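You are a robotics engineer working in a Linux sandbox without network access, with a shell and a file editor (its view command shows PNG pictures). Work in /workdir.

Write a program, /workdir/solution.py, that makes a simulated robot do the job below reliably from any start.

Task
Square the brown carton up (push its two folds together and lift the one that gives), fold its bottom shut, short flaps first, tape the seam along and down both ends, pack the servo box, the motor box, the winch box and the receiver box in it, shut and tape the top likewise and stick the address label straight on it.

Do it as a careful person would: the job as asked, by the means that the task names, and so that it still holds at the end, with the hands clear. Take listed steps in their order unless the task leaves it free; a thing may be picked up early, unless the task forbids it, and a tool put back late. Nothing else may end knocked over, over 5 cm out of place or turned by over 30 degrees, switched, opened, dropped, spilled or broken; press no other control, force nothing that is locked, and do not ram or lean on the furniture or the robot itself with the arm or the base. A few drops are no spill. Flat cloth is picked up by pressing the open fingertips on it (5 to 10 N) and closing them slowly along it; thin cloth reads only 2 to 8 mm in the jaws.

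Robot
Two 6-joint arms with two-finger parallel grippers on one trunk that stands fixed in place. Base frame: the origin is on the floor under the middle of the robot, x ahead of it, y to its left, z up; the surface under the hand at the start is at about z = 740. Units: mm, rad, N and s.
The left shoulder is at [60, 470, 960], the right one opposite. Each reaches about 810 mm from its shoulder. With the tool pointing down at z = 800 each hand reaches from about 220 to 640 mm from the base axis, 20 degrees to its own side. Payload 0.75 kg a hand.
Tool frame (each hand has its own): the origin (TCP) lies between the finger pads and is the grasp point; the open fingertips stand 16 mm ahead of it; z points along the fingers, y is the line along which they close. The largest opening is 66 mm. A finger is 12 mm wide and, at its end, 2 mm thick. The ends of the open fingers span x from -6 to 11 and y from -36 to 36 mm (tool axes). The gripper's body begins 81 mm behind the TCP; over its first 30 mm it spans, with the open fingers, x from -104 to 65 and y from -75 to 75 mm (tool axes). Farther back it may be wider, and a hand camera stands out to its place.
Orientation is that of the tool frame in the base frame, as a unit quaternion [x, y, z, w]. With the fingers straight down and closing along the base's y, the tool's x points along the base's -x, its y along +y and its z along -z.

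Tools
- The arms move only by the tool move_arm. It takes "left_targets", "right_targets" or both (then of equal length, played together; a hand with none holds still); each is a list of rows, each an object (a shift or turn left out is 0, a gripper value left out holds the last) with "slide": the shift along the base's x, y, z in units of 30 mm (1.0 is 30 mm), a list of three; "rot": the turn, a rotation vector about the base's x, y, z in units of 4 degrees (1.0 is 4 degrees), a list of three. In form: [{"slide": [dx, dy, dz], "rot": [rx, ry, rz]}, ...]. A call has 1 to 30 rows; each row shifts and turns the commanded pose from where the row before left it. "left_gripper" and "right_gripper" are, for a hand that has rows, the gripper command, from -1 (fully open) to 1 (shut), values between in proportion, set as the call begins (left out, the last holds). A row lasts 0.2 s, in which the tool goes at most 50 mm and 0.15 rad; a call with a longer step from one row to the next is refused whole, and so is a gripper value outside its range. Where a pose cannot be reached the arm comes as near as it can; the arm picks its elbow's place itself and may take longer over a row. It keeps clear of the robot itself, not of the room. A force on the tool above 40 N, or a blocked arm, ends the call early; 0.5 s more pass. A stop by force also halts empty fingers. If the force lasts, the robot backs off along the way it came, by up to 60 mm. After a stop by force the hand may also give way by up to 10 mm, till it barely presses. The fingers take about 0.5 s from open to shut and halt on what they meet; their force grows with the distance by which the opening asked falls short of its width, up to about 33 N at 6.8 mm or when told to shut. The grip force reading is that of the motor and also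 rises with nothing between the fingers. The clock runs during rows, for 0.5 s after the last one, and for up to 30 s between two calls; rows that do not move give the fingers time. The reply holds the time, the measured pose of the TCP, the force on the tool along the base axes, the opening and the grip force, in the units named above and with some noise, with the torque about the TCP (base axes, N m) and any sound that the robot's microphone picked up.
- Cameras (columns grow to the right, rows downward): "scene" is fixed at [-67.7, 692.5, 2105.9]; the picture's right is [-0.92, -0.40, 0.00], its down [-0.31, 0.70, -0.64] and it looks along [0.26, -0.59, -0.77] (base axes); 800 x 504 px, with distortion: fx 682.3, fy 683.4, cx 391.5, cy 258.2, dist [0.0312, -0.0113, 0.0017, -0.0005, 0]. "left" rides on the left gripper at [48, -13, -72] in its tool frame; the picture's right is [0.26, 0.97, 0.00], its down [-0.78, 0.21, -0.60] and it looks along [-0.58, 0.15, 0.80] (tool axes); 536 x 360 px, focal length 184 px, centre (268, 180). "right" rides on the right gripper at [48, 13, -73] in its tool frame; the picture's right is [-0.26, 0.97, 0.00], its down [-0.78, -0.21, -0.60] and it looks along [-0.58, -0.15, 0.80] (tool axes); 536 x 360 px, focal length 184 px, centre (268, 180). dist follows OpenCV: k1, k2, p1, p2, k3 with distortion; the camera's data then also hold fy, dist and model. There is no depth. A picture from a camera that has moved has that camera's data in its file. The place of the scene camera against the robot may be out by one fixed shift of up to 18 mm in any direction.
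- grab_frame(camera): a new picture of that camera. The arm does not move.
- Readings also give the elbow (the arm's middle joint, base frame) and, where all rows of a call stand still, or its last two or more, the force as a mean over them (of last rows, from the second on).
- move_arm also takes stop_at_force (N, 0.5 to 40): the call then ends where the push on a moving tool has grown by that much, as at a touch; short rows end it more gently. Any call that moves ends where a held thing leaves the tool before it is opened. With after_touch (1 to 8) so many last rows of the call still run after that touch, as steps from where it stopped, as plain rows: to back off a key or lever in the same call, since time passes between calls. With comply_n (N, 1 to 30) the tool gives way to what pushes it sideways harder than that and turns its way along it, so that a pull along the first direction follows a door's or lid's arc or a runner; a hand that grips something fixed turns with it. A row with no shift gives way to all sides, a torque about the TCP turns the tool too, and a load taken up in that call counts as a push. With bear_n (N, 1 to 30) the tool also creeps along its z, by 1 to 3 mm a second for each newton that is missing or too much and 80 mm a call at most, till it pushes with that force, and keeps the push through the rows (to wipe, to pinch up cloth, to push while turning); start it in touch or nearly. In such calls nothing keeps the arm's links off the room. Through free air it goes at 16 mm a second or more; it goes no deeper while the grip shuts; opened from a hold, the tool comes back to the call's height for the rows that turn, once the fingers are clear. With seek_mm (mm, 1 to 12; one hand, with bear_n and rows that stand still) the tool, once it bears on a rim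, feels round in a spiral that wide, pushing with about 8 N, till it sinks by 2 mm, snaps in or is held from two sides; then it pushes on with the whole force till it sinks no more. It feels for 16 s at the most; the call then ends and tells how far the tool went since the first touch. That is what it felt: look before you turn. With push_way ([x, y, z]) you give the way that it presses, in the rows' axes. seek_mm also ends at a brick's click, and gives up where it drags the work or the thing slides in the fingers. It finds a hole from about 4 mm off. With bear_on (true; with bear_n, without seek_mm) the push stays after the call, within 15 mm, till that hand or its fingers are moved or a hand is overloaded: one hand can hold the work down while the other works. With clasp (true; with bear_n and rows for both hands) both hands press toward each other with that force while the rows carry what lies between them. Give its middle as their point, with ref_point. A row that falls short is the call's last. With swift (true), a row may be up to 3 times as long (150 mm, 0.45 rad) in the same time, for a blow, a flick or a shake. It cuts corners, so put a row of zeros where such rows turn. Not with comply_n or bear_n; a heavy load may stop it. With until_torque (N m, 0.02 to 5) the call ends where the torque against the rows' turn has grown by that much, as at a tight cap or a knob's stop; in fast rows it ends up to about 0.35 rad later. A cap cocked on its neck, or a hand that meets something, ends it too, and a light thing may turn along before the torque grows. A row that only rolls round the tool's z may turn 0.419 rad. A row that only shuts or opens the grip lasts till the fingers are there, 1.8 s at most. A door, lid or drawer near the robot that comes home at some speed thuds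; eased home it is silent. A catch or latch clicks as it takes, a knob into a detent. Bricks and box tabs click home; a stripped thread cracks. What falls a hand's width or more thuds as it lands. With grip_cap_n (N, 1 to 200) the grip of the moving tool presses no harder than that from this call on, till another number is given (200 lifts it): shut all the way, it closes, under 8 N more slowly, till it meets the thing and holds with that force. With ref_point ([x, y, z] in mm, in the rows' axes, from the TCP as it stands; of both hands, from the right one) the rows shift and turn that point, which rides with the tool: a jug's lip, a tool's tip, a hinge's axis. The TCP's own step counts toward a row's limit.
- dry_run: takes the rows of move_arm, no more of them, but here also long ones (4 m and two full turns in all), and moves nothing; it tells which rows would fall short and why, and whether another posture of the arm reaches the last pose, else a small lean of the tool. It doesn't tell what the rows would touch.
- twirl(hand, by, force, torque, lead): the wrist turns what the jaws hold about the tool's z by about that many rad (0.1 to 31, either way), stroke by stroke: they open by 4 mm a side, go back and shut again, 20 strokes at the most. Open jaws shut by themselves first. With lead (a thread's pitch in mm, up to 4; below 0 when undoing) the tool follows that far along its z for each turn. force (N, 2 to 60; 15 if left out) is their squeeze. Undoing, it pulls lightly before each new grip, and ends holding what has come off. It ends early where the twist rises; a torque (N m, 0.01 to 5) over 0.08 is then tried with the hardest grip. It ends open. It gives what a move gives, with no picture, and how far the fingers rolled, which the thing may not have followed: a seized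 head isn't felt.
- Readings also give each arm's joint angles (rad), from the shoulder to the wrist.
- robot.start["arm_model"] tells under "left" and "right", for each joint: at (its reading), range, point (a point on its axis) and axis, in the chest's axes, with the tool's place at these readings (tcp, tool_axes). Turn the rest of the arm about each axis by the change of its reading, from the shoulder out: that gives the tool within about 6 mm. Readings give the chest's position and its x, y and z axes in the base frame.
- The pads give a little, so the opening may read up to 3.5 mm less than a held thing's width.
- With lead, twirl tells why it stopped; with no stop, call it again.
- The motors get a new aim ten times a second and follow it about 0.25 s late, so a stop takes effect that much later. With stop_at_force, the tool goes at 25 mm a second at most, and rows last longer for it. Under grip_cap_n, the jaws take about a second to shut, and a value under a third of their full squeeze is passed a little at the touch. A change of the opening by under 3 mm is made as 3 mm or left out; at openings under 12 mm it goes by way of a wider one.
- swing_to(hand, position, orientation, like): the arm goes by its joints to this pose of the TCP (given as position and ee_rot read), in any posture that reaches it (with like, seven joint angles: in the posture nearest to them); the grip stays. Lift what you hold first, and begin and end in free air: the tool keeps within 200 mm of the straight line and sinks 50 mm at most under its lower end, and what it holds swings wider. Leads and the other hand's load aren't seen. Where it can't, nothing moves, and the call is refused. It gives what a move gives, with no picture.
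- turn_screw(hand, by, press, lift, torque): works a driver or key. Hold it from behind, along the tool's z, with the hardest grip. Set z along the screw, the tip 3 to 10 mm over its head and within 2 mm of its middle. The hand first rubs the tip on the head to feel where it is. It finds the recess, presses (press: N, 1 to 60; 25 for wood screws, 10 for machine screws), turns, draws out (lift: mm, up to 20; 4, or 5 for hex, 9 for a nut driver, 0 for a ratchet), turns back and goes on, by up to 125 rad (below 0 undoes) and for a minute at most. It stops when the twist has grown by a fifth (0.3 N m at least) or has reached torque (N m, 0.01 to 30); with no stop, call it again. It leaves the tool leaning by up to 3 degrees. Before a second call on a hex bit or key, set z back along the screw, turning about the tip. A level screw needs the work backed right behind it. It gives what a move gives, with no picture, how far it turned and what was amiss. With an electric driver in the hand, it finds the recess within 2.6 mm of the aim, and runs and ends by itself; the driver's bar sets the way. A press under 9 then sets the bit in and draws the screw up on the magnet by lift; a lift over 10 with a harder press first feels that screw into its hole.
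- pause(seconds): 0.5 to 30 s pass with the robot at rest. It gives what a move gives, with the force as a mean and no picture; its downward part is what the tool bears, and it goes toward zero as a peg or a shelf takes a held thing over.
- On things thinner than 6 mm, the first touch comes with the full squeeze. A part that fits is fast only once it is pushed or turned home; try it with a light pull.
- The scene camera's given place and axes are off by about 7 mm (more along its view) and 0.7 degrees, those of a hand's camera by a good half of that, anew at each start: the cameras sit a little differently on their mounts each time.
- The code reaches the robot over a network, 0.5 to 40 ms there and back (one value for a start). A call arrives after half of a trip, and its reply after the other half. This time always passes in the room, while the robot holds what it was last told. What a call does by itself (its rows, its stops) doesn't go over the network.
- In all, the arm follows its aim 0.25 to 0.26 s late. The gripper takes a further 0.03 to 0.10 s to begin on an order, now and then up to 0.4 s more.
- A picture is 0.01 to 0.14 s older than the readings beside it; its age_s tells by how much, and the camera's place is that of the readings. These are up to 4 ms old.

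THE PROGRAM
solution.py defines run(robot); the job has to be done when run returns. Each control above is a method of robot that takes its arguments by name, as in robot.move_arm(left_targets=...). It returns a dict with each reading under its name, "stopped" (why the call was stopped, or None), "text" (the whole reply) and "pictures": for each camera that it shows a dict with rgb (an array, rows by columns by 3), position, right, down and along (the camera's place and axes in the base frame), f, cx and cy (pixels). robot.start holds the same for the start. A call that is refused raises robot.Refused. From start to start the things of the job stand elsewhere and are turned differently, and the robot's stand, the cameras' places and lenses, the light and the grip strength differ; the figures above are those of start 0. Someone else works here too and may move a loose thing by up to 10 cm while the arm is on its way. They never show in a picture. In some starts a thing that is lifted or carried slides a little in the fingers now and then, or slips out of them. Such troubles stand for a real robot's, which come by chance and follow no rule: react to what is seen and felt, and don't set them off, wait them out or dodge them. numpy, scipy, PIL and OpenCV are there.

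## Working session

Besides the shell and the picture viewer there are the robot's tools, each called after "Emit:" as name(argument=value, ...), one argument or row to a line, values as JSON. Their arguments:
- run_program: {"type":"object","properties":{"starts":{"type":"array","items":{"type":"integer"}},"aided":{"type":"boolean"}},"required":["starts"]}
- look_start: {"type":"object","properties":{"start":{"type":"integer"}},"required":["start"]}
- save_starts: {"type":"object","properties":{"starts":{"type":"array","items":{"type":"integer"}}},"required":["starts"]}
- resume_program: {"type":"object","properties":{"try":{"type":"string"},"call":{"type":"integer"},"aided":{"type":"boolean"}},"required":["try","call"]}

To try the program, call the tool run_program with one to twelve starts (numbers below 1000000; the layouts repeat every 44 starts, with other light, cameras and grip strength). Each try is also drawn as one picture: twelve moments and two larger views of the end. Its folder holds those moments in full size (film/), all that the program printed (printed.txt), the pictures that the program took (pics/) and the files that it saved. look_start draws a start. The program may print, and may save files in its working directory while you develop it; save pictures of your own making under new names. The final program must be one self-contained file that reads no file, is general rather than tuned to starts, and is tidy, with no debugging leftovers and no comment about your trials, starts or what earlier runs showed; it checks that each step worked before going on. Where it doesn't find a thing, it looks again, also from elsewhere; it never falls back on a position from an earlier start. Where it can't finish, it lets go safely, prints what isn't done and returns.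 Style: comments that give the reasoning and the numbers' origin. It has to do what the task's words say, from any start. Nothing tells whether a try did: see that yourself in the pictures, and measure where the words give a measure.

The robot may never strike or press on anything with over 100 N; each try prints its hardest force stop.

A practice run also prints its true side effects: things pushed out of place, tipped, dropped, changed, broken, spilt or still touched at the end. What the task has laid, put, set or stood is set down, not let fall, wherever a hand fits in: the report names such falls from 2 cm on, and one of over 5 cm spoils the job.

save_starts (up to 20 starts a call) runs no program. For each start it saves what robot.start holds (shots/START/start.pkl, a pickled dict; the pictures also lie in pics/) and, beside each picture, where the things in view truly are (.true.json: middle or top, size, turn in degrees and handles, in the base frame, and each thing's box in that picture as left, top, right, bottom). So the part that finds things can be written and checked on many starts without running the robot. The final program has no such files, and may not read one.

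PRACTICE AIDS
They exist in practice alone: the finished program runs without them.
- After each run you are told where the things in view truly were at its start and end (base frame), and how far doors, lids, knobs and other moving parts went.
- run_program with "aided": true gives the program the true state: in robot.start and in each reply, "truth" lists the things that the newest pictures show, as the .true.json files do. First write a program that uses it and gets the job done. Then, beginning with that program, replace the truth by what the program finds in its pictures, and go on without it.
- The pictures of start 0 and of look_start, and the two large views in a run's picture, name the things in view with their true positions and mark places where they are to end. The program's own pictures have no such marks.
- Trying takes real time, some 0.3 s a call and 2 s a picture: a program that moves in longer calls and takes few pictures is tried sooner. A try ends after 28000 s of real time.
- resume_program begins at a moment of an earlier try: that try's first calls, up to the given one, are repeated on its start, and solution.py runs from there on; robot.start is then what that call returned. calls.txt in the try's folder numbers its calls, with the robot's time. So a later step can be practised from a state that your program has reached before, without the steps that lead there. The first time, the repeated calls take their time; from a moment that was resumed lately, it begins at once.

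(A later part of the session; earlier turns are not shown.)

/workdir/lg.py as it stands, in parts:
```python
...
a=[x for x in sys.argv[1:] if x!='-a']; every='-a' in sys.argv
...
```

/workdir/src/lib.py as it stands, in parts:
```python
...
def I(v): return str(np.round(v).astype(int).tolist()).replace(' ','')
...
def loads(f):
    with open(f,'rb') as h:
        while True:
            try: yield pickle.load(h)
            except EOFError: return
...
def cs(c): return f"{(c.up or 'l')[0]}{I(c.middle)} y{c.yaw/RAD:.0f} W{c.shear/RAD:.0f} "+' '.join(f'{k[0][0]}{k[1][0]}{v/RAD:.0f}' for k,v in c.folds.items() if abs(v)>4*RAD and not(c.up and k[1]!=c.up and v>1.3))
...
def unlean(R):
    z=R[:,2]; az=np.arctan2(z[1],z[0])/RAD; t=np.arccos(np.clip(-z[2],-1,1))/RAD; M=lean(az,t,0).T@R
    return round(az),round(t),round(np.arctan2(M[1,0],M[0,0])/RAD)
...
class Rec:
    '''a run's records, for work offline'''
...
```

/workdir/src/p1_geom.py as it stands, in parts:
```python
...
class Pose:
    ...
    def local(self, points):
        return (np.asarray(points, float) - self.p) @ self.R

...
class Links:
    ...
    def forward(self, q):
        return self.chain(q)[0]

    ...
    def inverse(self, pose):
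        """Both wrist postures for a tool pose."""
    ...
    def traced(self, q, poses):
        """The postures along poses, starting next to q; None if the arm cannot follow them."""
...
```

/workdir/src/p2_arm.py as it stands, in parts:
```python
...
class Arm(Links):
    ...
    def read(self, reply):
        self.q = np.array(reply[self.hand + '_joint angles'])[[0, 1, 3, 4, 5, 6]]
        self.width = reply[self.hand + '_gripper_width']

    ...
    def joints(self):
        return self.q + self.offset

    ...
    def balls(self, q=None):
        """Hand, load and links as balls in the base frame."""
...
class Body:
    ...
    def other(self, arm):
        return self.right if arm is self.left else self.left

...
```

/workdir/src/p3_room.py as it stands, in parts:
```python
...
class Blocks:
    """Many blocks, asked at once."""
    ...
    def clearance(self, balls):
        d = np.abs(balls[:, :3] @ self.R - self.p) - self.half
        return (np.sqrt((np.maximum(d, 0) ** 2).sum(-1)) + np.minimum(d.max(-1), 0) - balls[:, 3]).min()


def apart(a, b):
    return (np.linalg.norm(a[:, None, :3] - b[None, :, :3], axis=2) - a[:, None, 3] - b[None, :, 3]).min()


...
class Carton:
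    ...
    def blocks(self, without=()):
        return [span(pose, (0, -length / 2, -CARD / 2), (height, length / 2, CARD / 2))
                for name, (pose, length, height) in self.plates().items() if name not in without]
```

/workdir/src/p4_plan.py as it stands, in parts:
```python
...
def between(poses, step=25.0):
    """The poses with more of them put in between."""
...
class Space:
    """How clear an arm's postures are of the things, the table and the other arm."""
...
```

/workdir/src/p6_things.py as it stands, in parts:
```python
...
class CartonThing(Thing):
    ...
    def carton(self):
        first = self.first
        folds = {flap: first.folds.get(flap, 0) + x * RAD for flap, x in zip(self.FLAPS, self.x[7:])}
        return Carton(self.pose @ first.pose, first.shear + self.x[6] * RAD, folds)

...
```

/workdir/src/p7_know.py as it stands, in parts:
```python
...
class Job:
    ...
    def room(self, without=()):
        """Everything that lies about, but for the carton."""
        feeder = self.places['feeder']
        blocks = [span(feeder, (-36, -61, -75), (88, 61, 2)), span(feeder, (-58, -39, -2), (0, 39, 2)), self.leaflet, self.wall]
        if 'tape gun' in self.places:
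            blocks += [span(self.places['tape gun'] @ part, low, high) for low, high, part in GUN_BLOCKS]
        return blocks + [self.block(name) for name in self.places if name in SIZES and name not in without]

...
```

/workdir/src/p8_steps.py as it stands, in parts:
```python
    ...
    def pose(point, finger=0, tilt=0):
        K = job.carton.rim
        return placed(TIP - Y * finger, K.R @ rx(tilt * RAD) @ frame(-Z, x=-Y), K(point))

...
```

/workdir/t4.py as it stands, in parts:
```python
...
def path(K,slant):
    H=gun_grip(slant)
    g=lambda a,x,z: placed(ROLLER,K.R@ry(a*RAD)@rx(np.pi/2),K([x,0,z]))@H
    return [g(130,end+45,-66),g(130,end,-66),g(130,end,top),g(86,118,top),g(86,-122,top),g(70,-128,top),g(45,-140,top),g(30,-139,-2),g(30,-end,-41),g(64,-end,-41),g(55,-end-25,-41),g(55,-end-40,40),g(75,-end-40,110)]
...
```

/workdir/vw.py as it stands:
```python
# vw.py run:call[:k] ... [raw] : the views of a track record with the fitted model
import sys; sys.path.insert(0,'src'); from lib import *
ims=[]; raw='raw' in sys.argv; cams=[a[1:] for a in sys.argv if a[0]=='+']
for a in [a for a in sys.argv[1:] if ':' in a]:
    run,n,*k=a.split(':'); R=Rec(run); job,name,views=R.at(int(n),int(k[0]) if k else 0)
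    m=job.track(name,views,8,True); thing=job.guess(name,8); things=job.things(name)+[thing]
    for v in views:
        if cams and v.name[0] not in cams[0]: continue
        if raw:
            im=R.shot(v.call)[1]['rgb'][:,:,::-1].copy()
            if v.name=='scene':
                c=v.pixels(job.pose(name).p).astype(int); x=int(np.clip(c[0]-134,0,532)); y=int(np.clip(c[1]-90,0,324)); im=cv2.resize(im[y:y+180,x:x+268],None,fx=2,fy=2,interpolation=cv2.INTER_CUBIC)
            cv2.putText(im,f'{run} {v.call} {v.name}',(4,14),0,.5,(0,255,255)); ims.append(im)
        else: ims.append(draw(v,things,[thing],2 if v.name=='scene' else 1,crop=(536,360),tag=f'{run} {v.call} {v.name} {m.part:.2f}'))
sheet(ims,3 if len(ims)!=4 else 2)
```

```bash
cd /workdir; cat > t20.py <<'EOF'
# all options of the plans made by a step at a checkpoint
import sys; sys.path.insert(0,'src'); from lib import *
import lib
run,n,step=sys.argv[1:4]; R=Rec(run)
job=pickle.loads([r for r in R.all if r[0]=='ck' and r[1]==int(n)][-1][3])
print(cs(job.carton),[ (a.hand,I(a.pose.p),a.joints.round(1)) for a in job.body.arms])
job.body.hands=lambda *a,**k:None
class Stop(Exception): pass
def plan(arm,options,keep=None,work=None,**more):
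    for o in options:
        out=[]
        for q in arm.inverse(o[0]):
            tr=arm.traced(q,between(o,30))
            out.append(f"q{q.round(1)} "+('no' if not tr else 'jr%.2f q5min%.2f'%(min(map(joint_room,tr)),min(abs(t[4]) for t in tr))))
        try: p=Job.plan(job,arm,[o],keep,work,**more); s='room %.0f q5 %.1f'%(p.room,p.posture[4])
        except Trouble: s='-'
        print(arm.hand,unlean(o[0].R),'slack %.0f'%min(map(arm.slack,o)),s,*out,sep=' | ')
    raise Stop
job.plan=plan
try: getattr(lib,step)(job)
except Stop: pass
EOF
python t20.py 103/16 651 fold_first_long; python t20.py 103/6 998 stick_label;  python t20.py 103/2 745 fold_first_long; python lg.py 103/2 700 780
```

```text
t[352,-138,794] y51 W89 lt81 rt85 [('left', '[207,-30,915]', array([ 1.5,  0.4,  1.8, -1. ,  0.6, -0. ])), ('right', '[347,-143,837]', array([ 0.8,  0.5,  1.7, -0. ,  1. , -0. ]))]
left | (-39, 90, -3) | slack 193 | room -4 q5 -1.3 | q[ 1.4  0.5  2.2 -2.4  1.3  2.9] jr0.12 q5min1.16 | q[ 1.4  0.5  2.2  0.7 -1.3 -0.2] jr0.44 q5min1.16
left | (-39, 90, 177) | slack 193 | room -7 q5 1.3 | q[ 1.4  0.5  2.2 -2.4  1.3 -0.2] jr0.44 q5min1.16 | q[ 1.4  0.5  2.2  0.7 -1.3  2.9] jr0.12 q5min1.16
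left | (-39, 78, -3) | slack 166 | room -10 q5 -0.9 | q[ 1.3  0.4  2.2 -2.3  0.9  2.8] jr0.27 q5min0.88 | q[ 1.3  0.4  2.2  0.8 -0.9 -0.4] jr0.43 q5min0.88
left | (-39, 78, 177) | slack 166 | room -10 q5 0.9 | q[ 1.3  0.4  2.2 -2.3  0.9 -0.4] jr0.43 q5min0.88 | q[ 1.3  0.4  2.2  0.8 -0.9  2.8] jr0.27 q5min0.88
left | (-40, 66, -3) | slack 132 | room -10 q5 0.6 | q[ 1.3  0.3  2.2 -2.1  0.6  2.5] jr0.39 q5min0.60 | q[ 1.3  0.3  2.2  1.1 -0.6 -0.6] jr0.39 q5min0.60
left | (-40, 66, 177) | slack 132 | room -10 q5 0.6 | q[ 1.3  0.3  2.2 -2.1  0.6 -0.6] jr0.39 q5min0.60 | q[ 1.3  0.3  2.2  1.1 -0.6  2.5] jr0.39 q5min0.60
left | (-41, 54, -3) | slack 95 | room -5 q5 0.4 | q[ 1.3  0.2  2.  -1.5  0.4  1.9] jr0.32 q5min0.40 | q[ 1.3  0.2  2.   1.7 -0.4 -1.3] jr0.32 q5min0.40
left | (-41, 54, 177) | slack 95 | room -5 q5 0.4 | q[ 1.3  0.2  2.  -1.5  0.4 -1.3] jr0.32 q5min0.40 | q[ 1.3  0.2  2.   1.7 -0.4  1.9] jr0.32 q5min0.40
left | (-38, 100, -3) | slack 208 | room 3 q5 -1.5 | q[ 1.4  0.7  2.2 -2.5  1.5  3. ] no | q[ 1.4  0.7  2.2  0.7 -1.5 -0.1] jr0.32 q5min1.26
left | (-38, 100, 177) | slack 208 | room -6 q5 1.5 | q[ 1.4  0.7  2.2 -2.5  1.5 -0.1] jr0.43 q5min1.26 | q[ 1.4  0.7  2.2  0.7 -1.5  3. ] no
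t[432,-136,794] y53 W88 ft90 lt90 bt90 rt90 [('left', '[470,190,900]', array([ 0.8,  0.3,  2.2,  0.8, -0.6,  1.2])), ('right', '[472,-218,972]', array([ 0.3,  0.4,  1.4, -2.6, -1.4, -0.4]))]
left | (-55, 59, -99) | slack 105 | - | q[ 1.   0.6  1.4 -0.1  0.1  1.8] no | q[ 1.   0.6  1.4  3.1 -0.1 -1.3] no
##### 103_start2
700 fold_first_long
 714 slr 244/70%/1.6! t[382,-161,794] y-132 W89 lt88 bt64 rt77 | err[0,-2,2] y-1 W0 rt=88
 714 hunt slr 227/68%/1.0! t[382,-161,794] y-131 W89 lt88 bt65 rt77 | err[0,-1,2] y-1 W0 rt=88 0s
717 fold_second_long
 731 slr 319/81%/1.3 t[389,-153,794] y-129 W89 ft28 lt88 bt36 rt79 | err[-1,0,2] y0 W0 ft=90 rt=90
Once more, as a flap has not stayed down.
 738 s 147/99%/3.0 t[390,-154,794] y-129 W89 ft49 lt88 bt90 rt80 | err[-1,-2,2] y0 W0 bt=38 rt=87
738 fold_first_long
     left room -5 (-49, 90, 90) slack 174 q5 1.2
  !!739 fold_first_long: Trouble('the left hand has no room for its next step') line [368]
Once more, as the left hand has no room for its next step.
742 fold_first_long; 754 fold_second_long
>>760 stopped in row 9 (right hand): the force on the tool passed its limit at 40 N (the readings are L[0,2,2] R[-2,-2,5]
!!760 fold_second_long: Trouble('the right hand was stopped') line [392]
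Once more, as the right hand was stopped.
767 fold_first_long; 780 fold_second_longTraceback (most recent call last):
  File "/workdir/t20.py", line 5, in <module>
    job=pickle.loads([r for r in R.all if r[0]=='ck' and r[1]==int(n)][-1][3])
                     ~~~~~~~~~~~~~~~~~~~~~~~~~~~~~~~~~~~~~~~~~~~~~~~~~^^^^
IndexError: list index out of range
```

```bash
cd /workdir; cat src/p5_eye.py; sed -n 1,110p src/p6_things.py
```

```text
# ---------------------------------------------------------------- seeing

# Colours as red, green and blue, where the grey table has 1 in each.
PAINTS = {'table': (1, 1, 1), 'card': (1.22, 0.98, 0.69), 'wood': (1.4, 1.18, 0.88), 'dark': (0.3, 0.3, 0.3),
          'white': (1.6, 1.6, 1.6), 'orange': (1.05, 0.66, 0.26), 'red': (1.2, 0.42, 0.38), 'blue': (0.5, 0.72, 1.1),
          'green': (0.5, 0.85, 0.52), 'yellow': (1.45, 1.22, 0.3)}
PAINT = {name: k for k, name in enumerate(PAINTS)}
# Brightness and two colour differences. Shadows on grey change the first alone.
CHANNELS = np.array([[1 / 3, 1 / 3, 1 / 3], [1, -1, 0], [0, 1, -1]])
LOOKS = np.array(list(PAINTS.values())) @ CHANNELS.T


def tint(looks):
    """The colour differences for a brightness of 1; in the dark, where they are mostly grain, they are damped."""
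    return looks[..., 1:] / (looks[..., :1] + 0.05)


def slope(profile):
    return (profile[:, 3:-1] - profile[:, 1:-3] + (profile[:, 4:] - profile[:, :-4]) / 2) / 1.5


def part_of(change, expected):
    return (change @ expected[..., None])[..., 0] / ((expected ** 2).sum(1, keepdims=True) + 0.01)


class Unknown:
    """Numbers that the pictures are to tell; each begins at 0 and may be off by about its spread."""

    def __init__(self, spread):
        self.spread = np.array(spread, float)
        self.x = np.zeros(len(self.spread))

    def varied(self, function):
        """What the function gives with each free number raised by a little, in turn."""
        found = []
        for k in np.flatnonzero(self.spread):
            self.x[k] += LITTLE
            found.append(function())
            self.x[k] -= LITTLE
        return found


LITTLE = 0.01


class Solid:
    """A convex body of one colour."""

    def __init__(self, corners, paint):
        self.corners, self.paint = np.array(corners, float), PAINT[paint]
        planes = ConvexHull(self.corners).equations
        self.planes = planes[np.unique(planes.round(3) + 0.0, axis=0, return_index=True)[1]]
        on = np.abs(self.corners @ self.planes[:, :3].T + self.planes[:, 3]) < 0.02
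        self.edges = np.array([self.corners[[i, j]] for i in range(len(on)) for j in range(i) if (on[i] & on[j]).sum() > 1])


def cuboid(low, high, paint):
    return Solid(list(product(*zip(low, high))), paint)


class Thing(Unknown):
    """Solids that move as one, about a first guess of their pose."""

    def __init__(self, solids, guess, spread=(0,) * 6):
        super().__init__(spread)
        self.solids, self.guess = solids, guess

    @property
    def pose(self):
        return Pose(self.guess.p + self.x[:3], turn(self.x[3:6] * RAD) @ self.guess.R)

    def poses(self):
        return [self.pose] * len(self.solids)

    def moved(self, motion):
        thing = copy(self)
        thing.guess, thing.x = motion @ self.pose, np.r_[[0.0] * 6, self.x[6:]]
        return thing


def stacked(things):
    """Axes and places of all the things' solids."""
    poses = [pose for thing in things for pose in thing.poses()]
    return np.array([pose.R for pose in poses]), np.array([pose.p for pose in poses])


class View:
    """A picture without distortion or colour cast. `camera` gives its pose from the `unknowns`."""

    def __init__(self, picture, grey, camera, unknowns=()):
        rgb = np.asarray(picture['rgb'], np.float32)
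        self.f, self.centre = picture['f'], vec(picture['cx'], picture['cy'])
        if picture.get('dist') is not None:
            ideal, real = ([[self.f, 0, self.centre[0]], [0, fy, self.centre[1]], [0, 0, 1]] for fy in (self.f, picture['fy']))
            rgb = cv2.undistort(rgb, np.array(real), np.array(picture['dist'], float), None, np.array(ideal))
        self.image = (rgb / grey @ CHANNELS.T).astype(np.float32)
        self.camera, self.unknowns = camera, list(unknowns)
        self.clear = np.zeros(rgb.shape[:2], np.float32)      # 0 where the robot is in the way
        self.clear[3:-3, 3:-3] = 1

    def frozen(self):
        """The same view with the camera taken as known."""
        view, camera = copy(self), self.camera()
        view.camera, view.unknowns = lambda: camera, []
        return view

    def pixels(self, points, camera=None):
        local = (camera or self.camera()).local(points)
        return self.f * local[..., :2] / np.maximum(local[..., 2:], 1) + self.centre

    def blank(self, image, points, camera, grow=0):
        """Sets all within the outline round these points to 0."""
        outline = cv2.convexHull(np.clip(self.pixels(points, camera), -5000, 5000).round().astype(np.int32))
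        cv2.fillConvexPoly(image, outline, 0)
        cv2.polylines(image, [outline], True, 0, 2 * grow + 1)

    def hide_balls(self, balls):
        camera = self.camera()
        ring = np.array([rz(a)[0] for a in np.arange(8) * np.pi / 4]) * 1.1
        for *middle, radius in balls[camera.local(balls[:, :3])[:, 2] > balls[:, 3]]:
            self.blank(self.clear, middle + ring @ frame(middle - camera.p, x=camera.R[:, 0]).T * (radius + 3), camera)

    def likeness(self, paint):
        """How much each pixel has this colour, from 0 to 1. Glare makes colours paler."""
        image = cv2.blur(self.image, (3, 3))
        seen, own = tint(image), (LOOKS[paint, 1:] / LOOKS[paint, 0]).astype(np.float32)
        if not own.any():
            return np.clip(image[..., 0] / LOOKS[paint, 0], 0, 1) ** 2 * (np.abs(seen).sum(-1) < 0.25)
        strength = np.linalg.norm(own)
        nearest = np.clip(seen @ own / strength ** 2, 0.75, 1.25)[..., None] * own
        return np.exp(-((seen - nearest) ** 2).sum(-1) / (0.02 + 0.22 * strength) ** 2)

    def cast(self, things, pixels):
        """Depth, solid (or -1) and face normal of what shows at these pixels."""
        camera = self.camera()
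        rays = np.column_stack([(pixels - self.centre) / self.f, np.ones(len(pixels))]) @ np.linalg.inv(camera.R)
        depth, which, normal = np.full(len(rays), np.inf), np.full(len(rays), -1), np.zeros((len(rays), 3))
        solids = [pair for thing in things for pair in zip(thing.solids, thing.poses())]
        for k, (solid, pose) in enumerate(solids):
            normals = solid.planes[:, :3] @ pose.R.T
            slope = normals @ rays.T + 1e-12
            t = -(solid.planes[:, 3] + normals @ (camera.p - pose.p))[:, None] / slope
            entries = np.where(slope < 0, t, -np.inf)
            entry = entries.max(0)
            hit = (entry > 0) & (entry < depth) & (entry < np.where(slope > 0, t, np.inf).min(0))
            depth[hit], which[hit], normal[hit] = entry[hit], k, normals[entries[:, hit].argmax(0)]
        return depth, which, normal


def sampled(image, pixels):
    """The image between its pixels; 0 outside."""
    flat = np.clip(pixels.reshape(-1, 2), -9, 2000).astype(np.float32)
    flat = np.resize(flat, (len(flat) // 1000 + 1, 1000, 2))
    values = cv2.remap(image, flat, None, cv2.INTER_LINEAR).reshape(-1, *image.shape[2:])
    return values[:pixels[..., 0].size].reshape(pixels.shape[:-1] + image.shape[2:])


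class Edges:
    """Points on those edges of the things that should show in a view, and how the picture changes across them."""

    def __init__(self, view, things, sought, reach):
        self.view, camera = view, view.camera()
        solids = [solid for thing in things for solid in thing.solids]
        self.owner = np.array([k for k, thing in enumerate(things) for _ in thing.solids])
        R, p = stacked(things)
        index = np.concatenate([[k] * len(s.edges) for k, s in enumerate(solids) if things[self.owner[k]] in sought])
        ends = np.concatenate([s.edges for k, s in enumerate(solids) if things[self.owner[k]] in sought])
        # A point for every 6 pixels of an edge, but no nearer together than 4 mm.
        world = ends @ R[index].transpose(0, 2, 1) + p[index, None]
        apart_px = np.linalg.norm(np.diff(view.pixels(world), axis=1)[:, 0], axis=1)
        counts = np.minimum(apart_px / 6, np.linalg.norm(ends[:, 1] - ends[:, 0], axis=1) / 4).round().astype(int)
        edge = np.repeat(np.arange(len(ends)), counts)
        part = (np.arange(len(edge)) - np.repeat(np.cumsum(counts) - counts, counts) + 0.5) / counts[edge]
        self.solid, self.local = index[edge], ends[edge, 0] + part[:, None] * (ends[edge, 1] - ends[edge, 0])
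        points = self.points(R, p)
        self.at, self.depth = view.pixels(points), camera.local(points)[:, 2]
        along = view.pixels(points + 0.01 * (world[edge, 1] - world[edge, 0])) - self.at
        # A step across is a pixel, or up to three where a thing is so near that a pixel is under 1.4 mm.
        self.across = along[:, ::-1] * (1, -1) / (np.linalg.norm(along, axis=1, keepdims=True) + 1e-9)
        self.across *= np.clip(1.4 * view.f / np.maximum(self.depth, 20), 1, 3)[:, None]
        self.keep((self.depth > 20) & (sampled(view.clear, self.at) > 0.99))

        # What lies on either side tells whether an edge shows, and as a change of colour or of shade alone.
        here, a, b = (view.cast(things, self.at + side * self.across) for side in (0, -1.2, 1.2))
        paints = np.array([solid.paint for solid in solids] + [PAINT['table']])
        self.sides = np.stack([LOOKS[paints[a[1]]], LOOKS[paints[b[1]]]], axis=1)
        self.plain = paints[a[1]] == paints[b[1]]
        stepped = np.abs(np.minimum(a[0], 5000) - np.minimum(b[0], 5000)) > 15 + 0.05 * self.depth
        creased = (a[1] >= 0) & (b[1] >= 0) & (((a[2] * b[2]).sum(1) < 0.7) | stepped)
        self.keep((here[0] > self.depth - 2) & (~self.plain | creased & (reach < 8)))

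        self.step = np.linalg.norm(self.across, axis=1)
        self.grain = view.f / self.depth / self.step      # steps to a millimetre
        self.offsets = np.arange(-reach, reach + 1.0)
        line = self.at[:, None] + np.arange(-reach - 2, reach + 3)[:, None] * self.across[:, None]
        beside = self.across[:, None, ::-1] * (1.5, -1.5)
        profile = sum(sampled(view.image, line + k * beside) for k in (-1, 0, 1)) / 3
        light = np.clip((profile[:, 4:, 0] + profile[:, :-4, 0]) / 2, 0.35, 1.0)
        change = np.diff(self.sides, axis=1)[:, 0]
        change[np.abs(change[:, 1:]).sum(1) > 0.3, 0] = 0
        # The plain change places an edge best; that of the tint also shows where one side lies in shadow.
        coloured = np.maximum(part_of(slope(profile), change) / light,
                              0.8 * part_of(slope(tint(profile)), np.diff(tint(self.sides), axis=1)[:, 0]))
        self.strength = np.where(self.plain[:, None], np.abs(slope(profile)[..., 0]) * 2 / light, coloured)
        clear = sampled(view.clear, line)
        self.strength *= (clear[:, 4:] > 0.99) & (clear[:, :-4] > 0.99)

    def keep(self, wanted):
        for name in ('solid', 'local', 'at', 'depth', 'across', 'sides', 'plain'):
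            if hasattr(self, name):
                setattr(self, name, getattr(self, name)[wanted])

    def points(self, R, p):
        return (R[self.solid] @ self.local[..., None])[..., 0] + p[self.solid]

    def place(self, R, p, camera):
        """How many steps across each point has moved since the picture was read."""
        return ((self.view.pixels(self.points(R, p), camera) - self.at) * self.across).sum(1) / self.step ** 2

    def match(self, place, width):
        """How far each point is from the likeliest edge within about `width` steps, and how distinct that edge is."""
        before, peak, after = self.strength[:, :-2], self.strength[:, 1:-1], self.strength[:, 2:]
        miss = self.offsets[1:-1] + 0.5 * (before - after) / np.minimum(before + after - 2 * peak, -1e-6) - place[:, None]
        distinct = np.clip((peak - 0.12) / 0.35, 0, 1) * (peak >= before) * (peak > after)
        trust = distinct / (1 + (miss / width) ** 2) ** 2
        best = np.arange(len(miss)), (trust * np.sqrt(np.clip(peak, 0, 1))).argmax(1)
        return np.where(trust[best] > 0, miss[best], 0), trust[best]


class Match(namedtuple('Match', 'shown part doubt support')):
    """How many points of a thing's colour edges should show, what part of them does, by about how many mm
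    (a degree counts as one) its pose may be off, and by how many points all its edges speak for it."""

    @property
    def score(self):
        return self.part * self.shown / (self.shown + 10)

    @property
    def sure(self):
        return self.part > 0.75 and self.shown > 20 and self.doubt < 4

    @property
    def refuted(self):
        return self.shown > 25 and self.part < 0.6


def fit(views, things, sought, widths=(8, 4, 2, 1.2)):
    """Moves the sought things and the views' unknowns till the edges match, looking ever less far for them."""
    unknowns = list({id(u): u for u in [*sought, *(u for view in views for u in view.unknowns)]}.values())
    free = [(u, k) for u in unknowns for k in np.flatnonzero(u.spread)]
    columns = {id(u): [j for j, (owner, _) in enumerate(free) if owner is u] for u in unknowns}
    prior = np.array([u.spread[k] ** -2 for u, k in free])
    for width in widths:
        edges = [Edges(view, things, sought, int(2 * width + 2)) for view in views]
        for _ in range(4):
            normal, pull = np.diag(prior), -prior * [u.x[k] for u, k in free]
            R, p = stacked(things)
            moved = [pair for thing in sought for pair in thing.varied(lambda: stacked(things))]
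            for edge in edges:
                view, camera = edge.view, edge.view.camera()
                place = edge.place(R, p, camera)
                miss, trust = edge.match(place, width)
                cameras = [c for u in view.unknowns for c in u.varied(view.camera)]
                own = [j for u in [*sought, *view.unknowns] for j in columns[id(u)]]
                varied = [edge.place(*pair, camera) for pair in moved] + [edge.place(R, p, c) for c in cameras]
                J = (np.reshape(varied, (len(own), len(place))) - place) / LITTLE
                # Neighbouring points err alike, and the shapes are true to about a millimetre.
                weight = trust * np.where(edge.plain, 0.3, 1) / (0.5 + width + (1.5 * edge.grain) ** 2) / 2
                normal[np.ix_(own, own)] += J * weight @ J.T
                pull[own] += J @ (weight * miss)
            for (u, k), step in zip(free, np.linalg.solve(normal, pull)):
                u.x[k] += step
    R, p = stacked(things)
    tally = np.zeros((len(things), 3))
    for edge in edges:
        found = edge.match(edge.place(R, p, edge.view.camera()), 1.5 + edge.grain[:, None])[1] > 0.25
        # An edge of shade alone often fails to show, so its absence counts less.
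        support = np.where(found, 1, np.where(edge.plain, -1, -1.5))
        np.add.at(tally, edge.owner[edge.solid], np.column_stack([~edge.plain, found & ~edge.plain, support]))
    variance = np.diag(np.linalg.inv(normal))
    return [Match(shown, found / max(shown, 1), np.sqrt(sum(variance[j] for j in columns[id(thing)] if free[j][1] < 6)), support)
            for thing in sought for shown, found, support in [tally[things.index(thing)]]]


def search(views, others, thing, shifts, turns):
    """Tries the thing at all these shifts and turns about the upright. Gives it where its colour shows best,
    for each turn, the best first."""
    parts = [(solid, pose) for solid, pose in zip(thing.solids, thing.poses()) if solid.paint != PAINT['dark']]
    paints = {solid.paint for solid, _ in parts}
    rng = np.random.default_rng(0)
    inside = np.vstack([pose(rng.dirichlet([0.15] * len(solid.corners), 100 // len(parts)) @ solid.corners) for solid, pose in parts])
    middle = inside.mean(0)
    # The colour has to end where the thing does.
    rim = inside[ConvexHull(inside[:, :2]).vertices]
    outside = np.vstack([rim, (rim + np.roll(rim, 1, 0)) / 2])
    outside += 22 * (outside - middle) * (1, 1, 0) / np.linalg.norm((outside - middle)[:, :2], axis=1, keepdims=True)
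    points = (np.vstack([inside, outside]) - middle).astype(np.float32)
    weights = np.r_[[1 / len(inside)] * len(inside), [-0.4 / len(outside)] * len(outside)]
    scores = np.zeros((len(turns), len(shifts)))
    for view in views:
        camera = view.camera()
        like = np.max([view.likeness(paint) for paint in paints], axis=0)
        pro, contra = view.clear.copy(), view.clear.copy()
        for other in others:
            for solid, pose in zip(other.solids, other.poses()):
                corners = pose(solid.corners)
                if camera.local(corners)[:, 2].min() > 20:
                    if any(np.abs(LOOKS[solid.paint, 1:] - LOOKS[paint, 1:]).sum() < 0.15 for paint in paints):
                        view.blank(pro, corners, camera)
                    if np.linalg.norm(corners - camera.p, axis=1).min() < np.linalg.norm(middle - camera.p) - 40:
                        view.blank(contra, corners, camera)
        evidence = cv2.blur((like * pro - 0.5 * (1 - like) * contra).astype(np.float32), (3, 3))
        places = camera.local(middle + shifts).astype(np.float32)[:, None]
        for k, angle in enumerate(turns):
            local = places + points @ (rz(angle).T @ camera.R).astype(np.float32)
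            scores[k] += sampled(evidence, view.f * local[..., :2] / np.maximum(local[..., 2:], 1) + view.centre.astype(np.float32)) @ weights
    return [thing.moved(placed(middle, rz(turns[k]), middle + shifts[scores[k].argmax()])) for k in np.argsort(-scores.max(1))]


def likeliest(views, others, candidates, widths=(8, 4, 2, 1.2), enough=0.9):
    """Fits the candidates in turn till one matches well; gives the best match, and its thing."""
    fits = []
    for thing in candidates:
        fits.append((fit(views, others + [thing], [thing], widths)[0], thing))
        if fits[-1][0].score > enough:
            break
    return max(fits, key=lambda found: found[0].support)


def patch(x, y, step):
    """Shifts along the table, up to x and y either way."""
    return np.array([(u, v, 0) for u in np.arange(-(x // step), x // step + 1) for v in np.arange(-(y // step), y // step + 1)]) * step

# ---------------------------------------------------------------- the things' shapes

def drum(middle, radius, low, high, paint):
    ring = [(middle[0] + radius * np.cos(a), middle[1] + radius * np.sin(a)) for a in np.arange(20) * np.pi / 10]
    return Solid([(x, y, z) for x, y in ring for z in (low, high)], paint)


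def centred(size, paint):
    return cuboid(-np.array(size) / 2, np.array(size) / 2, paint)


def finger(side, width):
    """The front 46 mm of a finger, a wedge with a knife edge, as its pictures show it."""
    corners = [(x, 0, 16) for x in (-2.4, 8)] + [(x, y, -30) for x in (-18, 16.7) for y in (4.2, 21.9)]
    return (np.array(corners) + Y * width / 2) * (1, side, 1)


# Sizes as measured on pictures. The goods, in the order of the task, lie with their long side along y.
GOODS = {'servo box': 'blue', 'motor box': 'red', 'winch box': 'green', 'receiver box': 'yellow'}
SIZES = {'servo box': (48, 66, 32), 'motor box': (44, 68, 40), 'winch box': (46, 64, 36), 'receiver box': (44, 60, 24),
         'board': (190, 200, 9), 'label': (114, 76, 0.5)}
SHAPES = {name: [centred(SIZES[name], paint)] for name, paint in {**GOODS, 'board': 'wood', 'label': 'white'}.items()}
# The feeder, in the frame of the label that lies on it.
SHAPES['feeder'] = SHAPES['label'] + [cuboid((-33, -60, -75), (85, 60, -1), 'dark')]
# Held by one end, the label bends 13 degrees down after its first third.
SHAPES['loose label'] = [cuboid((0, -38, 0), (38, 38, 0.5), 'white'),
                         Solid(Pose((38, 0, 0), ry(13 * RAD))(list(product((0, 76), (-38, 38), (0, 0.5)))), 'white')]
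# The tape gun lying on its side: origin in its middle, x toward the roller, z up.
SHAPES['tape gun'] = [drum((38.5, 8.2), 55, -24, 23.6, 'orange'), drum((38.5, 8.2), 36.5, -24.5, 24.1, 'red'),
                      cuboid((-154, -28.8, -14), (-22, -8.6, 14), 'red')]
ON_TABLE = vec(1, 1, 0, 0, 0, 0.5)      # a spread for what can only slide and turn


class HeldThing(Thing):
    """Between the jaws a thing can slide along them and swivel, but hardly move across."""

    def __init__(self, solids, tool, guess, spread):
        super().__init__(solids, guess, spread * vec(1, 0.15, 1, 0.2, 1.5, 0.3))
        self.tool = tool

    @property
    def pose(self):
        return self.tool @ nudge(self.x) @ self.guess


class CartonThing(Thing):
    """The carton with its shear and its flaps' angles as further unknowns."""

    FLAPS = list(product(WALLS, ('top', 'bottom')))
    PLATES = [cuboid((0, -length / 2, -CARD / 2), (height, length / 2, CARD / 2), 'card')
              for _, length, height in Carton(Pose()).plates().values()]

    def __init__(self, carton, spread=(0,) * 6, shear=0, flaps=None):
        super().__init__(self.PLATES, Pose(carton.middle), [*spread, shear] + [(flaps or {}).get(f, 0) for f in self.FLAPS])
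        self.first = Carton(self.guess.inv() @ carton.pose, carton.shear, carton.folds)

    @property
    def carton(self):
        first = self.first
        folds = {flap: first.folds.get(flap, 0) + x * RAD for flap, x in zip(self.FLAPS, self.x[7:])}
        return Carton(self.pose @ first.pose, first.shear + self.x[6] * RAD, folds)

    def poses(self):
        return [pose for pose, _, _ in self.carton.plates().values()]


# ---------------------------------------------------------------- the cameras

def nominal_mount(hand):
    s = SIDE[hand]
    return Pose((48.3, -12.75 * s, -72.6), frame((-0.577, 0.153 * s, 0.802), x=(0.256 * s, 0.967, 0)))


def table_grey(pictures):
    """The table's colour in a camera: of all that is neither dark nor glaring, it is the bluest wide patch."""
    rgb = np.concatenate([cv2.blur(p['rgb'], (5, 5))[::4, ::4].reshape(-1, 3) for p in pictures]).astype(float) + 1
    light = rgb.mean(1)
    rgb = rgb[(light > 0.5 * np.percentile(light, 80)) & (rgb.max(1) < 240)]
    blueness = rgb[:, 2] / rgb[:, 0]
    low, high = np.percentile(blueness, (80, 95))
    return np.median(rgb[(blueness >= low) & (blueness <= high)], axis=0)


class Eyes:
    """The three cameras, with the errors of their places, of their lenses and of the joints' readings."""

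    def __init__(self, body):
        self.body = body
        self.grey = {}
        self.slack = 0      # by how many mm the scene camera may yield to the hands' cameras
        self.joints = {hand: Unknown([1.6] * 6 + [3.5, 3.5, 2, 0.25, 0.25, 0]) for hand in SIDE}      # see Arm.correct
        # Shift and turn of each camera, and per cent of its focal length.
        self.errors = {name: Unknown([3] * 3 + [0.3] * 3 + [1.5]) for name in SIDE}
        self.errors['scene'] = Unknown([12] * 3 + [0.6] * 3 + [1])

    def error(self, name):
        x = self.errors[name].x
        return nudge(x) @ Pose(R=np.diag([1 + x[6] / 100] * 2 + [1]))

    def shoot(self, name):
        """A picture, with the arms as they stood."""
        return name, self.body.robot.grab_frame(camera=name)['pictures'][name], [arm.holding() for arm in self.body.arms]

    def view(self, name, picture, arms):
        if name == 'scene':
            given = Pose(picture['position'], np.column_stack([picture[k] for k in ('right', 'down', 'along')]))
            stray = Unknown([self.slack] * 3 + [0] * 3)
            view = View(picture, self.grey[name], lambda: given @ nudge(stray.x) @ self.error(name), [stray, self.errors[name]])
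        else:
```

```bash
cd /workdir; python lg.py 103/2 717 738 -a; python vw.py 103/2:731 103/2:738 103/16:716; cp v/a.png v/b.png;  python vw.py 103/2:731 103/2:738 103/16:716 raw
```

```text
##### 103_start2
 717 slrr 360/76%/1.2 t[382,-162,794] y-131 W89 lt88 bt64 rt78 | err[0,-2,2] y0 W0 rt=88
717 fold_second_long
 722 slr 312/85%/1.3 t[381,-161,794] y-131 W89 ft-5 lt88 bt65 rt79 | err[-1,-1,2] y0 W0 rt=88
 731 slr 319/81%/1.3 t[389,-153,794] y-129 W89 ft28 lt88 bt36 rt79 | err[-1,0,2] y0 W0 ft=90 rt=90
Once more, as a flap has not stayed down.
 738 s 147/99%/3.0 t[390,-154,794] y-129 W89 ft49 lt88 bt90 rt80 | err[-1,-2,2] y0 W0 bt=38 rt=87
738 fold_first_long
     left room -5 (-49, 90, 90) slack 174 q5 1.2
```

View /workdir/v/b.png

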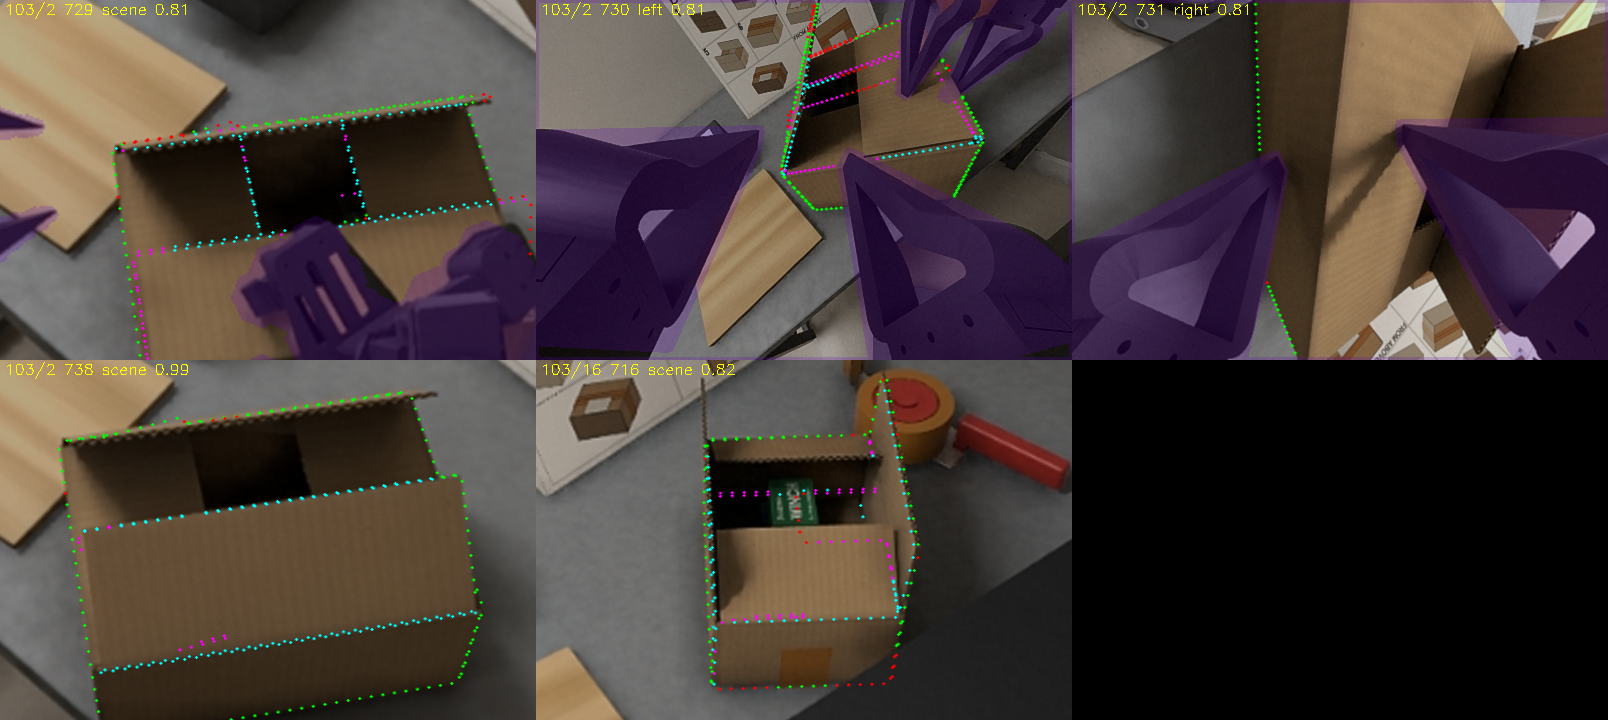

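```bash
cd /workdir; python - <<'EOF'
import re
s=open('t20.py').read()
s=s.replace("""        print(arm.hand,unlean""","""        if s!='-':
            tr=arm.traced(p.posture,between(o,30)); sp=Space(job.body,arm,job.room()); W=job.carton.blocks() if work is None else work
            B=[arm.balls(t) for t in tr]; n0=len(between(o[:2],30))
            s+=' things %.0f other %.0f work %.0f'%(min(sp.blocks.clearance(b[b[:,3]>6]) for b in B),min(apart(b,sp.other)-5 for b in B),min(Blocks(W).clearance(b[b[:,3]>11.5]) for b in B[:n0]) if W else 99)
            k=np.argmin([apart(b,sp.other) for b in B]); d=np.linalg.norm(B[k][:,None,:3]-sp.other[None,:,:3],axis=2)-B[k][:,None,3]-sp.other[None,:,3]; i,j=np.unravel_index(d.argmin(),d.shape)
            s+=f' at {k}/{len(B)} mine{I(arm.forward(tr[k]).local(B[k][i,:3]))} theirs{I(job.body.other(arm).pose.local(sp.other[j,:3]))}'
            out=[]
        print(arm.hand,unlean""")
open('t20.py','w').write(s)
EOF
python t20.py 103/16 651 fold_first_long; python t20.py 103/2 700 fold_first_long;  python t20.py 103/6 182 fold_first_long; sed -n 110,200p src/p6_things.py
```

```text
t[352,-138,794] y51 W89 lt81 rt85 [('left', '[207,-30,915]', array([ 1.5,  0.4,  1.8, -1. ,  0.6, -0. ])), ('right', '[347,-143,837]', array([ 0.8,  0.5,  1.7, -0. ,  1. , -0. ]))]
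left | (-39, 90, -3) | slack 193 | room -4 q5 -1.3 things -4 other 34 work 57 at 14/19 mine[-2,2,14] theirs[-12,48,-42]
left | (-39, 90, 177) | slack 193 | room -7 q5 1.3 things -7 other 32 work 68 at 18/19 mine[6,2,14] theirs[-12,64,-91]
left | (-39, 78, -3) | slack 166 | room -10 q5 -0.9 things -10 other 35 work 68 at 14/19 mine[-2,1,15] theirs[-12,48,-42]
left | (-39, 78, 177) | slack 166 | room -10 q5 0.9 things -10 other 32 work 66 at 14/19 mine[6,-1,15] theirs[-12,48,-42]
left | (-40, 66, -3) | slack 132 | room -10 q5 0.6 things -10 other 36 work 65 at 14/19 mine[-2,2,14] theirs[-12,48,-42]
left | (-40, 66, 177) | slack 132 | room -10 q5 0.6 things -10 other 33 work 65 at 14/19 mine[6,-2,15] theirs[-12,48,-42]
left | (-41, 54, -3) | slack 95 | room -5 q5 0.4 things -5 other 38 work 62 at 14/19 mine[-2,2,14] theirs[-12,48,-42]
left | (-41, 54, 177) | slack 95 | room -5 q5 0.4 things -5 other 35 work 62 at 14/19 mine[6,-1,15] theirs[-12,48,-42]
left | (-38, 100, -3) | slack 208 | room 3 q5 -1.5 things 3 other 33 work 45 at 14/19 mine[-2,1,14] theirs[-12,48,-42]
left | (-38, 100, 177) | slack 208 | room -6 q5 1.5 things -6 other 31 work 67 at 18/19 mine[6,1,14] theirs[-12,64,-91]
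t[388,-162,794] y-130 W89 lt88 rt77 [('left', '[244,-53,916]', array([ 1.4,  0.4,  1.7, -1. ,  0.6, -0.2])), ('right', '[386,-170,839]', array([ 0.7,  0.5,  1.7,  0. ,  1. , -0.1]))]
left | (-40, 90, 1) | slack 165 | room 15 q5 -1.2 things 20 other 38 work 58 at 14/19 mine[-2,2,14] theirs[-12,47,-42]
left | (-40, 90, -179) | slack 165 | room 15 q5 1.2 things 20 other 37 work 69 at 14/19 mine[6,-1,14] theirs[-12,47,-42]
left | (-40, 78, 1) | slack 140 | room 15 q5 0.9 things 29 other 39 work 68 at 14/19 mine[-2,1,15] theirs[-12,47,-42]
left | (-40, 78, -179) | slack 140 | room 15 q5 0.9 things 29 other 37 work 67 at 14/19 mine[6,-1,14] theirs[-12,47,-42]
left | (-40, 66, 1) | slack 108 | room 15 q5 0.6 things 27 other 41 work 65 at 14/19 mine[-2,2,14] theirs[-12,47,-42]
left | (-40, 66, -179) | slack 108 | room 15 q5 0.6 things 27 other 38 work 65 at 14/19 mine[6,-2,14] theirs[-12,47,-42]
left | (-39, 54, 2) | slack 71 | room 15 q5 0.4 things 27 other 43 work 63 at 14/19 mine[-2,1,15] theirs[-12,47,-42]
left | (-39, 54, -178) | slack 71 | room 15 q5 0.4 things 27 other 40 work 63 at 14/19 mine[6,-2,15] theirs[-12,47,-42]
left | (-40, 100, 1) | slack 178 | room 9 q5 -1.4 things 9 other 38 work 46 at 14/19 mine[-2,1,14] theirs[-12,47,-42]
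left | (-40, 100, -179) | slack 178 | room 9 q5 1.4 things 9 other 37 work 68 at 9/19 mine[6,1,15] theirs[-12,64,-91]
b[420,-134,876] y51 W92 lb84 bb-5 rb85 [('left', '[273,-30,994]', array([ 1.3,  0.3,  1.6, -0.7,  0.7, -2. ])), ('right', '[416,-138,918]', array([ 0.7,  0.5,  1.3, -0. ,  1.3, -0.1]))]
left | (-39, 90, -5) | slack 187 | room 15 q5 -1.0 things 92 other 26 work 57 at 14/19 mine[-2,2,14] theirs[-12,48,-42]
left | (-39, 90, 175) | slack 187 | room 15 q5 1.0 things 92 other 25 work 68 at 14/19 mine[6,-1,14] theirs[-12,48,-42]
left | (-40, 78, -5) | slack 161 | room 15 q5 -0.6 things 91 other 27 work 67 at 14/19 mine[-2,1,15] theirs[-12,48,-42]
left | (-40, 78, 175) | slack 161 | room 15 q5 0.6 things 91 other 25 work 66 at 14/19 mine[6,-1,15] theirs[-12,48,-42]
left | (-41, 66, -6) | slack 128 | room 15 q5 0.4 things 87 other 28 work 64 at 14/19 mine[-2,2,14] theirs[-12,48,-42]
left | (-41, 66, 174) | slack 128 | room 15 q5 0.4 things 87 other 26 work 64 at 14/19 mine[6,-2,14] theirs[-12,48,-42]
left | (-42, 54, -6) | slack 89 | room 15 q5 0.4 things 81 other 31 work 62 at 14/19 mine[-2,1,15] theirs[-12,48,-42]
left | (-42, 54, 174) | slack 89 | room 15 q5 0.4 things 81 other 27 work 62 at 14/19 mine[6,-1,14] theirs[-12,48,-42]
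left | (-38, 100, -5) | slack 201 | room 15 q5 -1.3 things 92 other 26 work 45 at 14/19 mine[-2,1,14] theirs[-12,48,-42]
left | (-38, 100, 175) | slack 201 | room 15 q5 1.3 things 88 other 25 work 67 at 14/19 mine[6,-1,14] theirs[-12,48,-42]
        else:
            own, errors, mount = next(arm for arm in arms if arm.hand == name), self.joints[name], nominal_mount(name)
            stray = Unknown([0.8] * 3 + [0.13] * 3)      # what play and sag leave over
            view = View(picture, self.grey[name], lambda: own.correct(errors.x).pose @ nudge(stray.x) @ mount @ self.error(name),
                        [stray, errors, self.errors[name]])
        for arm in arms:
            balls = arm.correct(self.joints[arm.hand].x).balls()
            own_hand = len(hand_balls(0)) * (arm.hand == name)
            view.hide_balls(balls[own_hand:])
            for side in (1, -1) if own_hand else ():
                root = [(x, side * (arm.width / 2 + y), z) for x, y, z in
                        ((19, 42, -42), (-26, 6, -62), (-26, 45, -62), (15, 6, -66), (19, 45, -62))]
                view.blank(view.clear, arm.pose(np.vstack([finger(side, arm.width), root])), view.camera(), 4)
        return view

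    def own_fingers(self, hand, pictures):
        """A view and a thing that tie a camera to its open fingers, which alone stay dark in all its pictures.

        They are put high up, out of the way of all else.
        """
        aloft = Pose((0, 5000 * SIDE[hand], 5000))
        fingers = Thing([Solid(finger(side, OPEN), 'dark') for side in (1, -1)], aloft)
        for solid in fingers.solids:
            solid.edges = solid.edges[solid.edges[..., 2].max(1) > 0]
        picture = dict(pictures[0], rgb=np.percentile([p['rgb'] for p in pictures], 75, axis=0))
        return View(picture, self.grey[hand], lambda: aloft @ nominal_mount(hand) @ self.error(hand), [self.errors[hand]]), fingers


# Postures that look at the table from many sides, picked so that together they tell each joint's error.
SURVEY = {'left': [(0.2, 0.8, 1.0, 1.1, 1.5, 2.3), (0.5, 0.7, 1.1, 0.6, 1.6, 0.4), (1.5, 0.6, 1.2, -0.7, 1.1, 1.6),
                   (1.3, 0.2, 2.1, -1.3, 0.7, -1.2), (0.7, 0.0, 2.2, 1.6, 0.6, 0.3), (0.3, 0.5, 1.4, 0.6, 1.2, -2.0)],
          'right': [(0.0, -0.1, 2.4, 1.1, 1.1, 0.3), (1.6, -0.3, 2.7, -1.2, 1.1, 0.3), (1.2, 0.8, 0.9, -0.7, 1.6, -0.6),
                    (1.5, 0.9, 1.0, -1.0, 1.9, -2.0), (0.3, 0.7, 1.0, 0.3, 1.7, -2.5), (0.3, 0.6, 1.2, 0.1, 1.6, -1.5),
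                    (0.5, 0.3, 1.8, -0.6, 1.7, 0.2), (-0.2, -0.5, 2.7, 0.9, 0.7, -2.0)]}
PARKED = {'left': vec(-0.5, -0.5, 2.1, 0, 1.2, 0), 'right': vec(-0.2, -0.5, 2.1, 0, 1.2, 0)}
# Before anything is found: the height of the things on the table, the leaflet behind them and the wall on the right.
UNSEEN_ROOM = [span(Pose(), (150, -900, 600), (1000, 900, 830)), span(Pose(), (-400, -1200, 400), (1200, -680, 2000)),
               span(Pose((610, 0, TABLE), ry(25 * RAD)), (0, -600, 0), (300, 200, 320))]


def survey(body, eyes):
    shots = []
    body.hands({arm: OPEN for arm in body.arms})
    for arm in body.arms:
        travel(body, arm, PARKED[arm.hand], UNSEEN_ROOM, margin=45, step=45)
    for arm in body.arms:
        shots.append(eyes.shoot('scene'))
        for q in SURVEY[arm.hand]:
            travel(body, arm, vec(*q), UNSEEN_ROOM, margin=45, step=45)
            shots.append(eyes.shoot(arm.hand))
        shots.append(eyes.shoot('scene'))
        travel(body, arm, PARKED[arm.hand], UNSEEN_ROOM, margin=45, step=45)
    return shots + [eyes.shoot('right')]


def calibrate(eyes, shots):
    """Finds the things in the survey's pictures, and with them the errors of the joints and cameras."""
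    pictures = {name: [picture for camera, picture, _ in shots if camera == name] for name in eyes.errors}
    eyes.grey = {name: table_grey(pictures[name]) for name in pictures}
    near, fingers = map(list, zip(*[eyes.own_fingers(hand, pictures[hand]) for hand in SIDE]))
    fit(near, fingers, fingers, (12, 6, 3, 1.5))
    views = [eyes.view(*shot) for shot in shots]
    # The flat carton is wide enough to be found while the cameras are still centimetres off.
    carton = CartonThing(Carton(Pose((430, -150, TABLE)), 3 * RAD), 25 * ON_TABLE, shear=1)
    things = search(views, [], carton, patch(160, 200, 20), np.arange(-24, 25, 8) * RAD)[:1]
    fit(views + near, things + fingers, things + fingers, (20, 14, 8, 4))
    views = [eyes.view(*shot) for shot in shots]
    fixed, names = [view.frozen() for view in views], ['carton']

    def add(name, place, shifts, turns):
        candidates = search(fixed, things, Thing(SHAPES[name], Pose(place), 15 * ON_TABLE), shifts, np.array(turns) * RAD)
        things.append(likeliest(fixed, things, candidates[:5], (6, 3), 0.75)[1])
        names.append(name)
        return things[-1].pose.p

    board = add('board', (390, 130, TABLE + 4.5), patch(160, 220, 14), range(-30, 31, 10))
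    for name in GOODS:
        add(name, board + Z * (4.5 + SIZES[name][2] / 2), patch(120, 120, 8), range(-75, 91, 15))
    add('feeder', vec(board[0] + 185, board[1] - 20, TABLE + 75), patch(80, 120, 10), range(-30, 31, 10))
    add('tape gun', vec(500, -550, TABLE + 29), patch(220, 200, 14), range(-50, 61, 10))
    matches = fit(views + near, things + fingers, things + fingers, (5, 3, 2, 1.2))
    if matches[0].part < 0.8:
        raise Trouble('the flat carton does not show clearly enough to set the cameras by')
    for unknown in (*eyes.joints.values(), *eyes.errors.values()):
        unknown.spread[:] = 0
    eyes.slack = 2
    return dict(zip(names, things)), dict(zip(names, matches))
```

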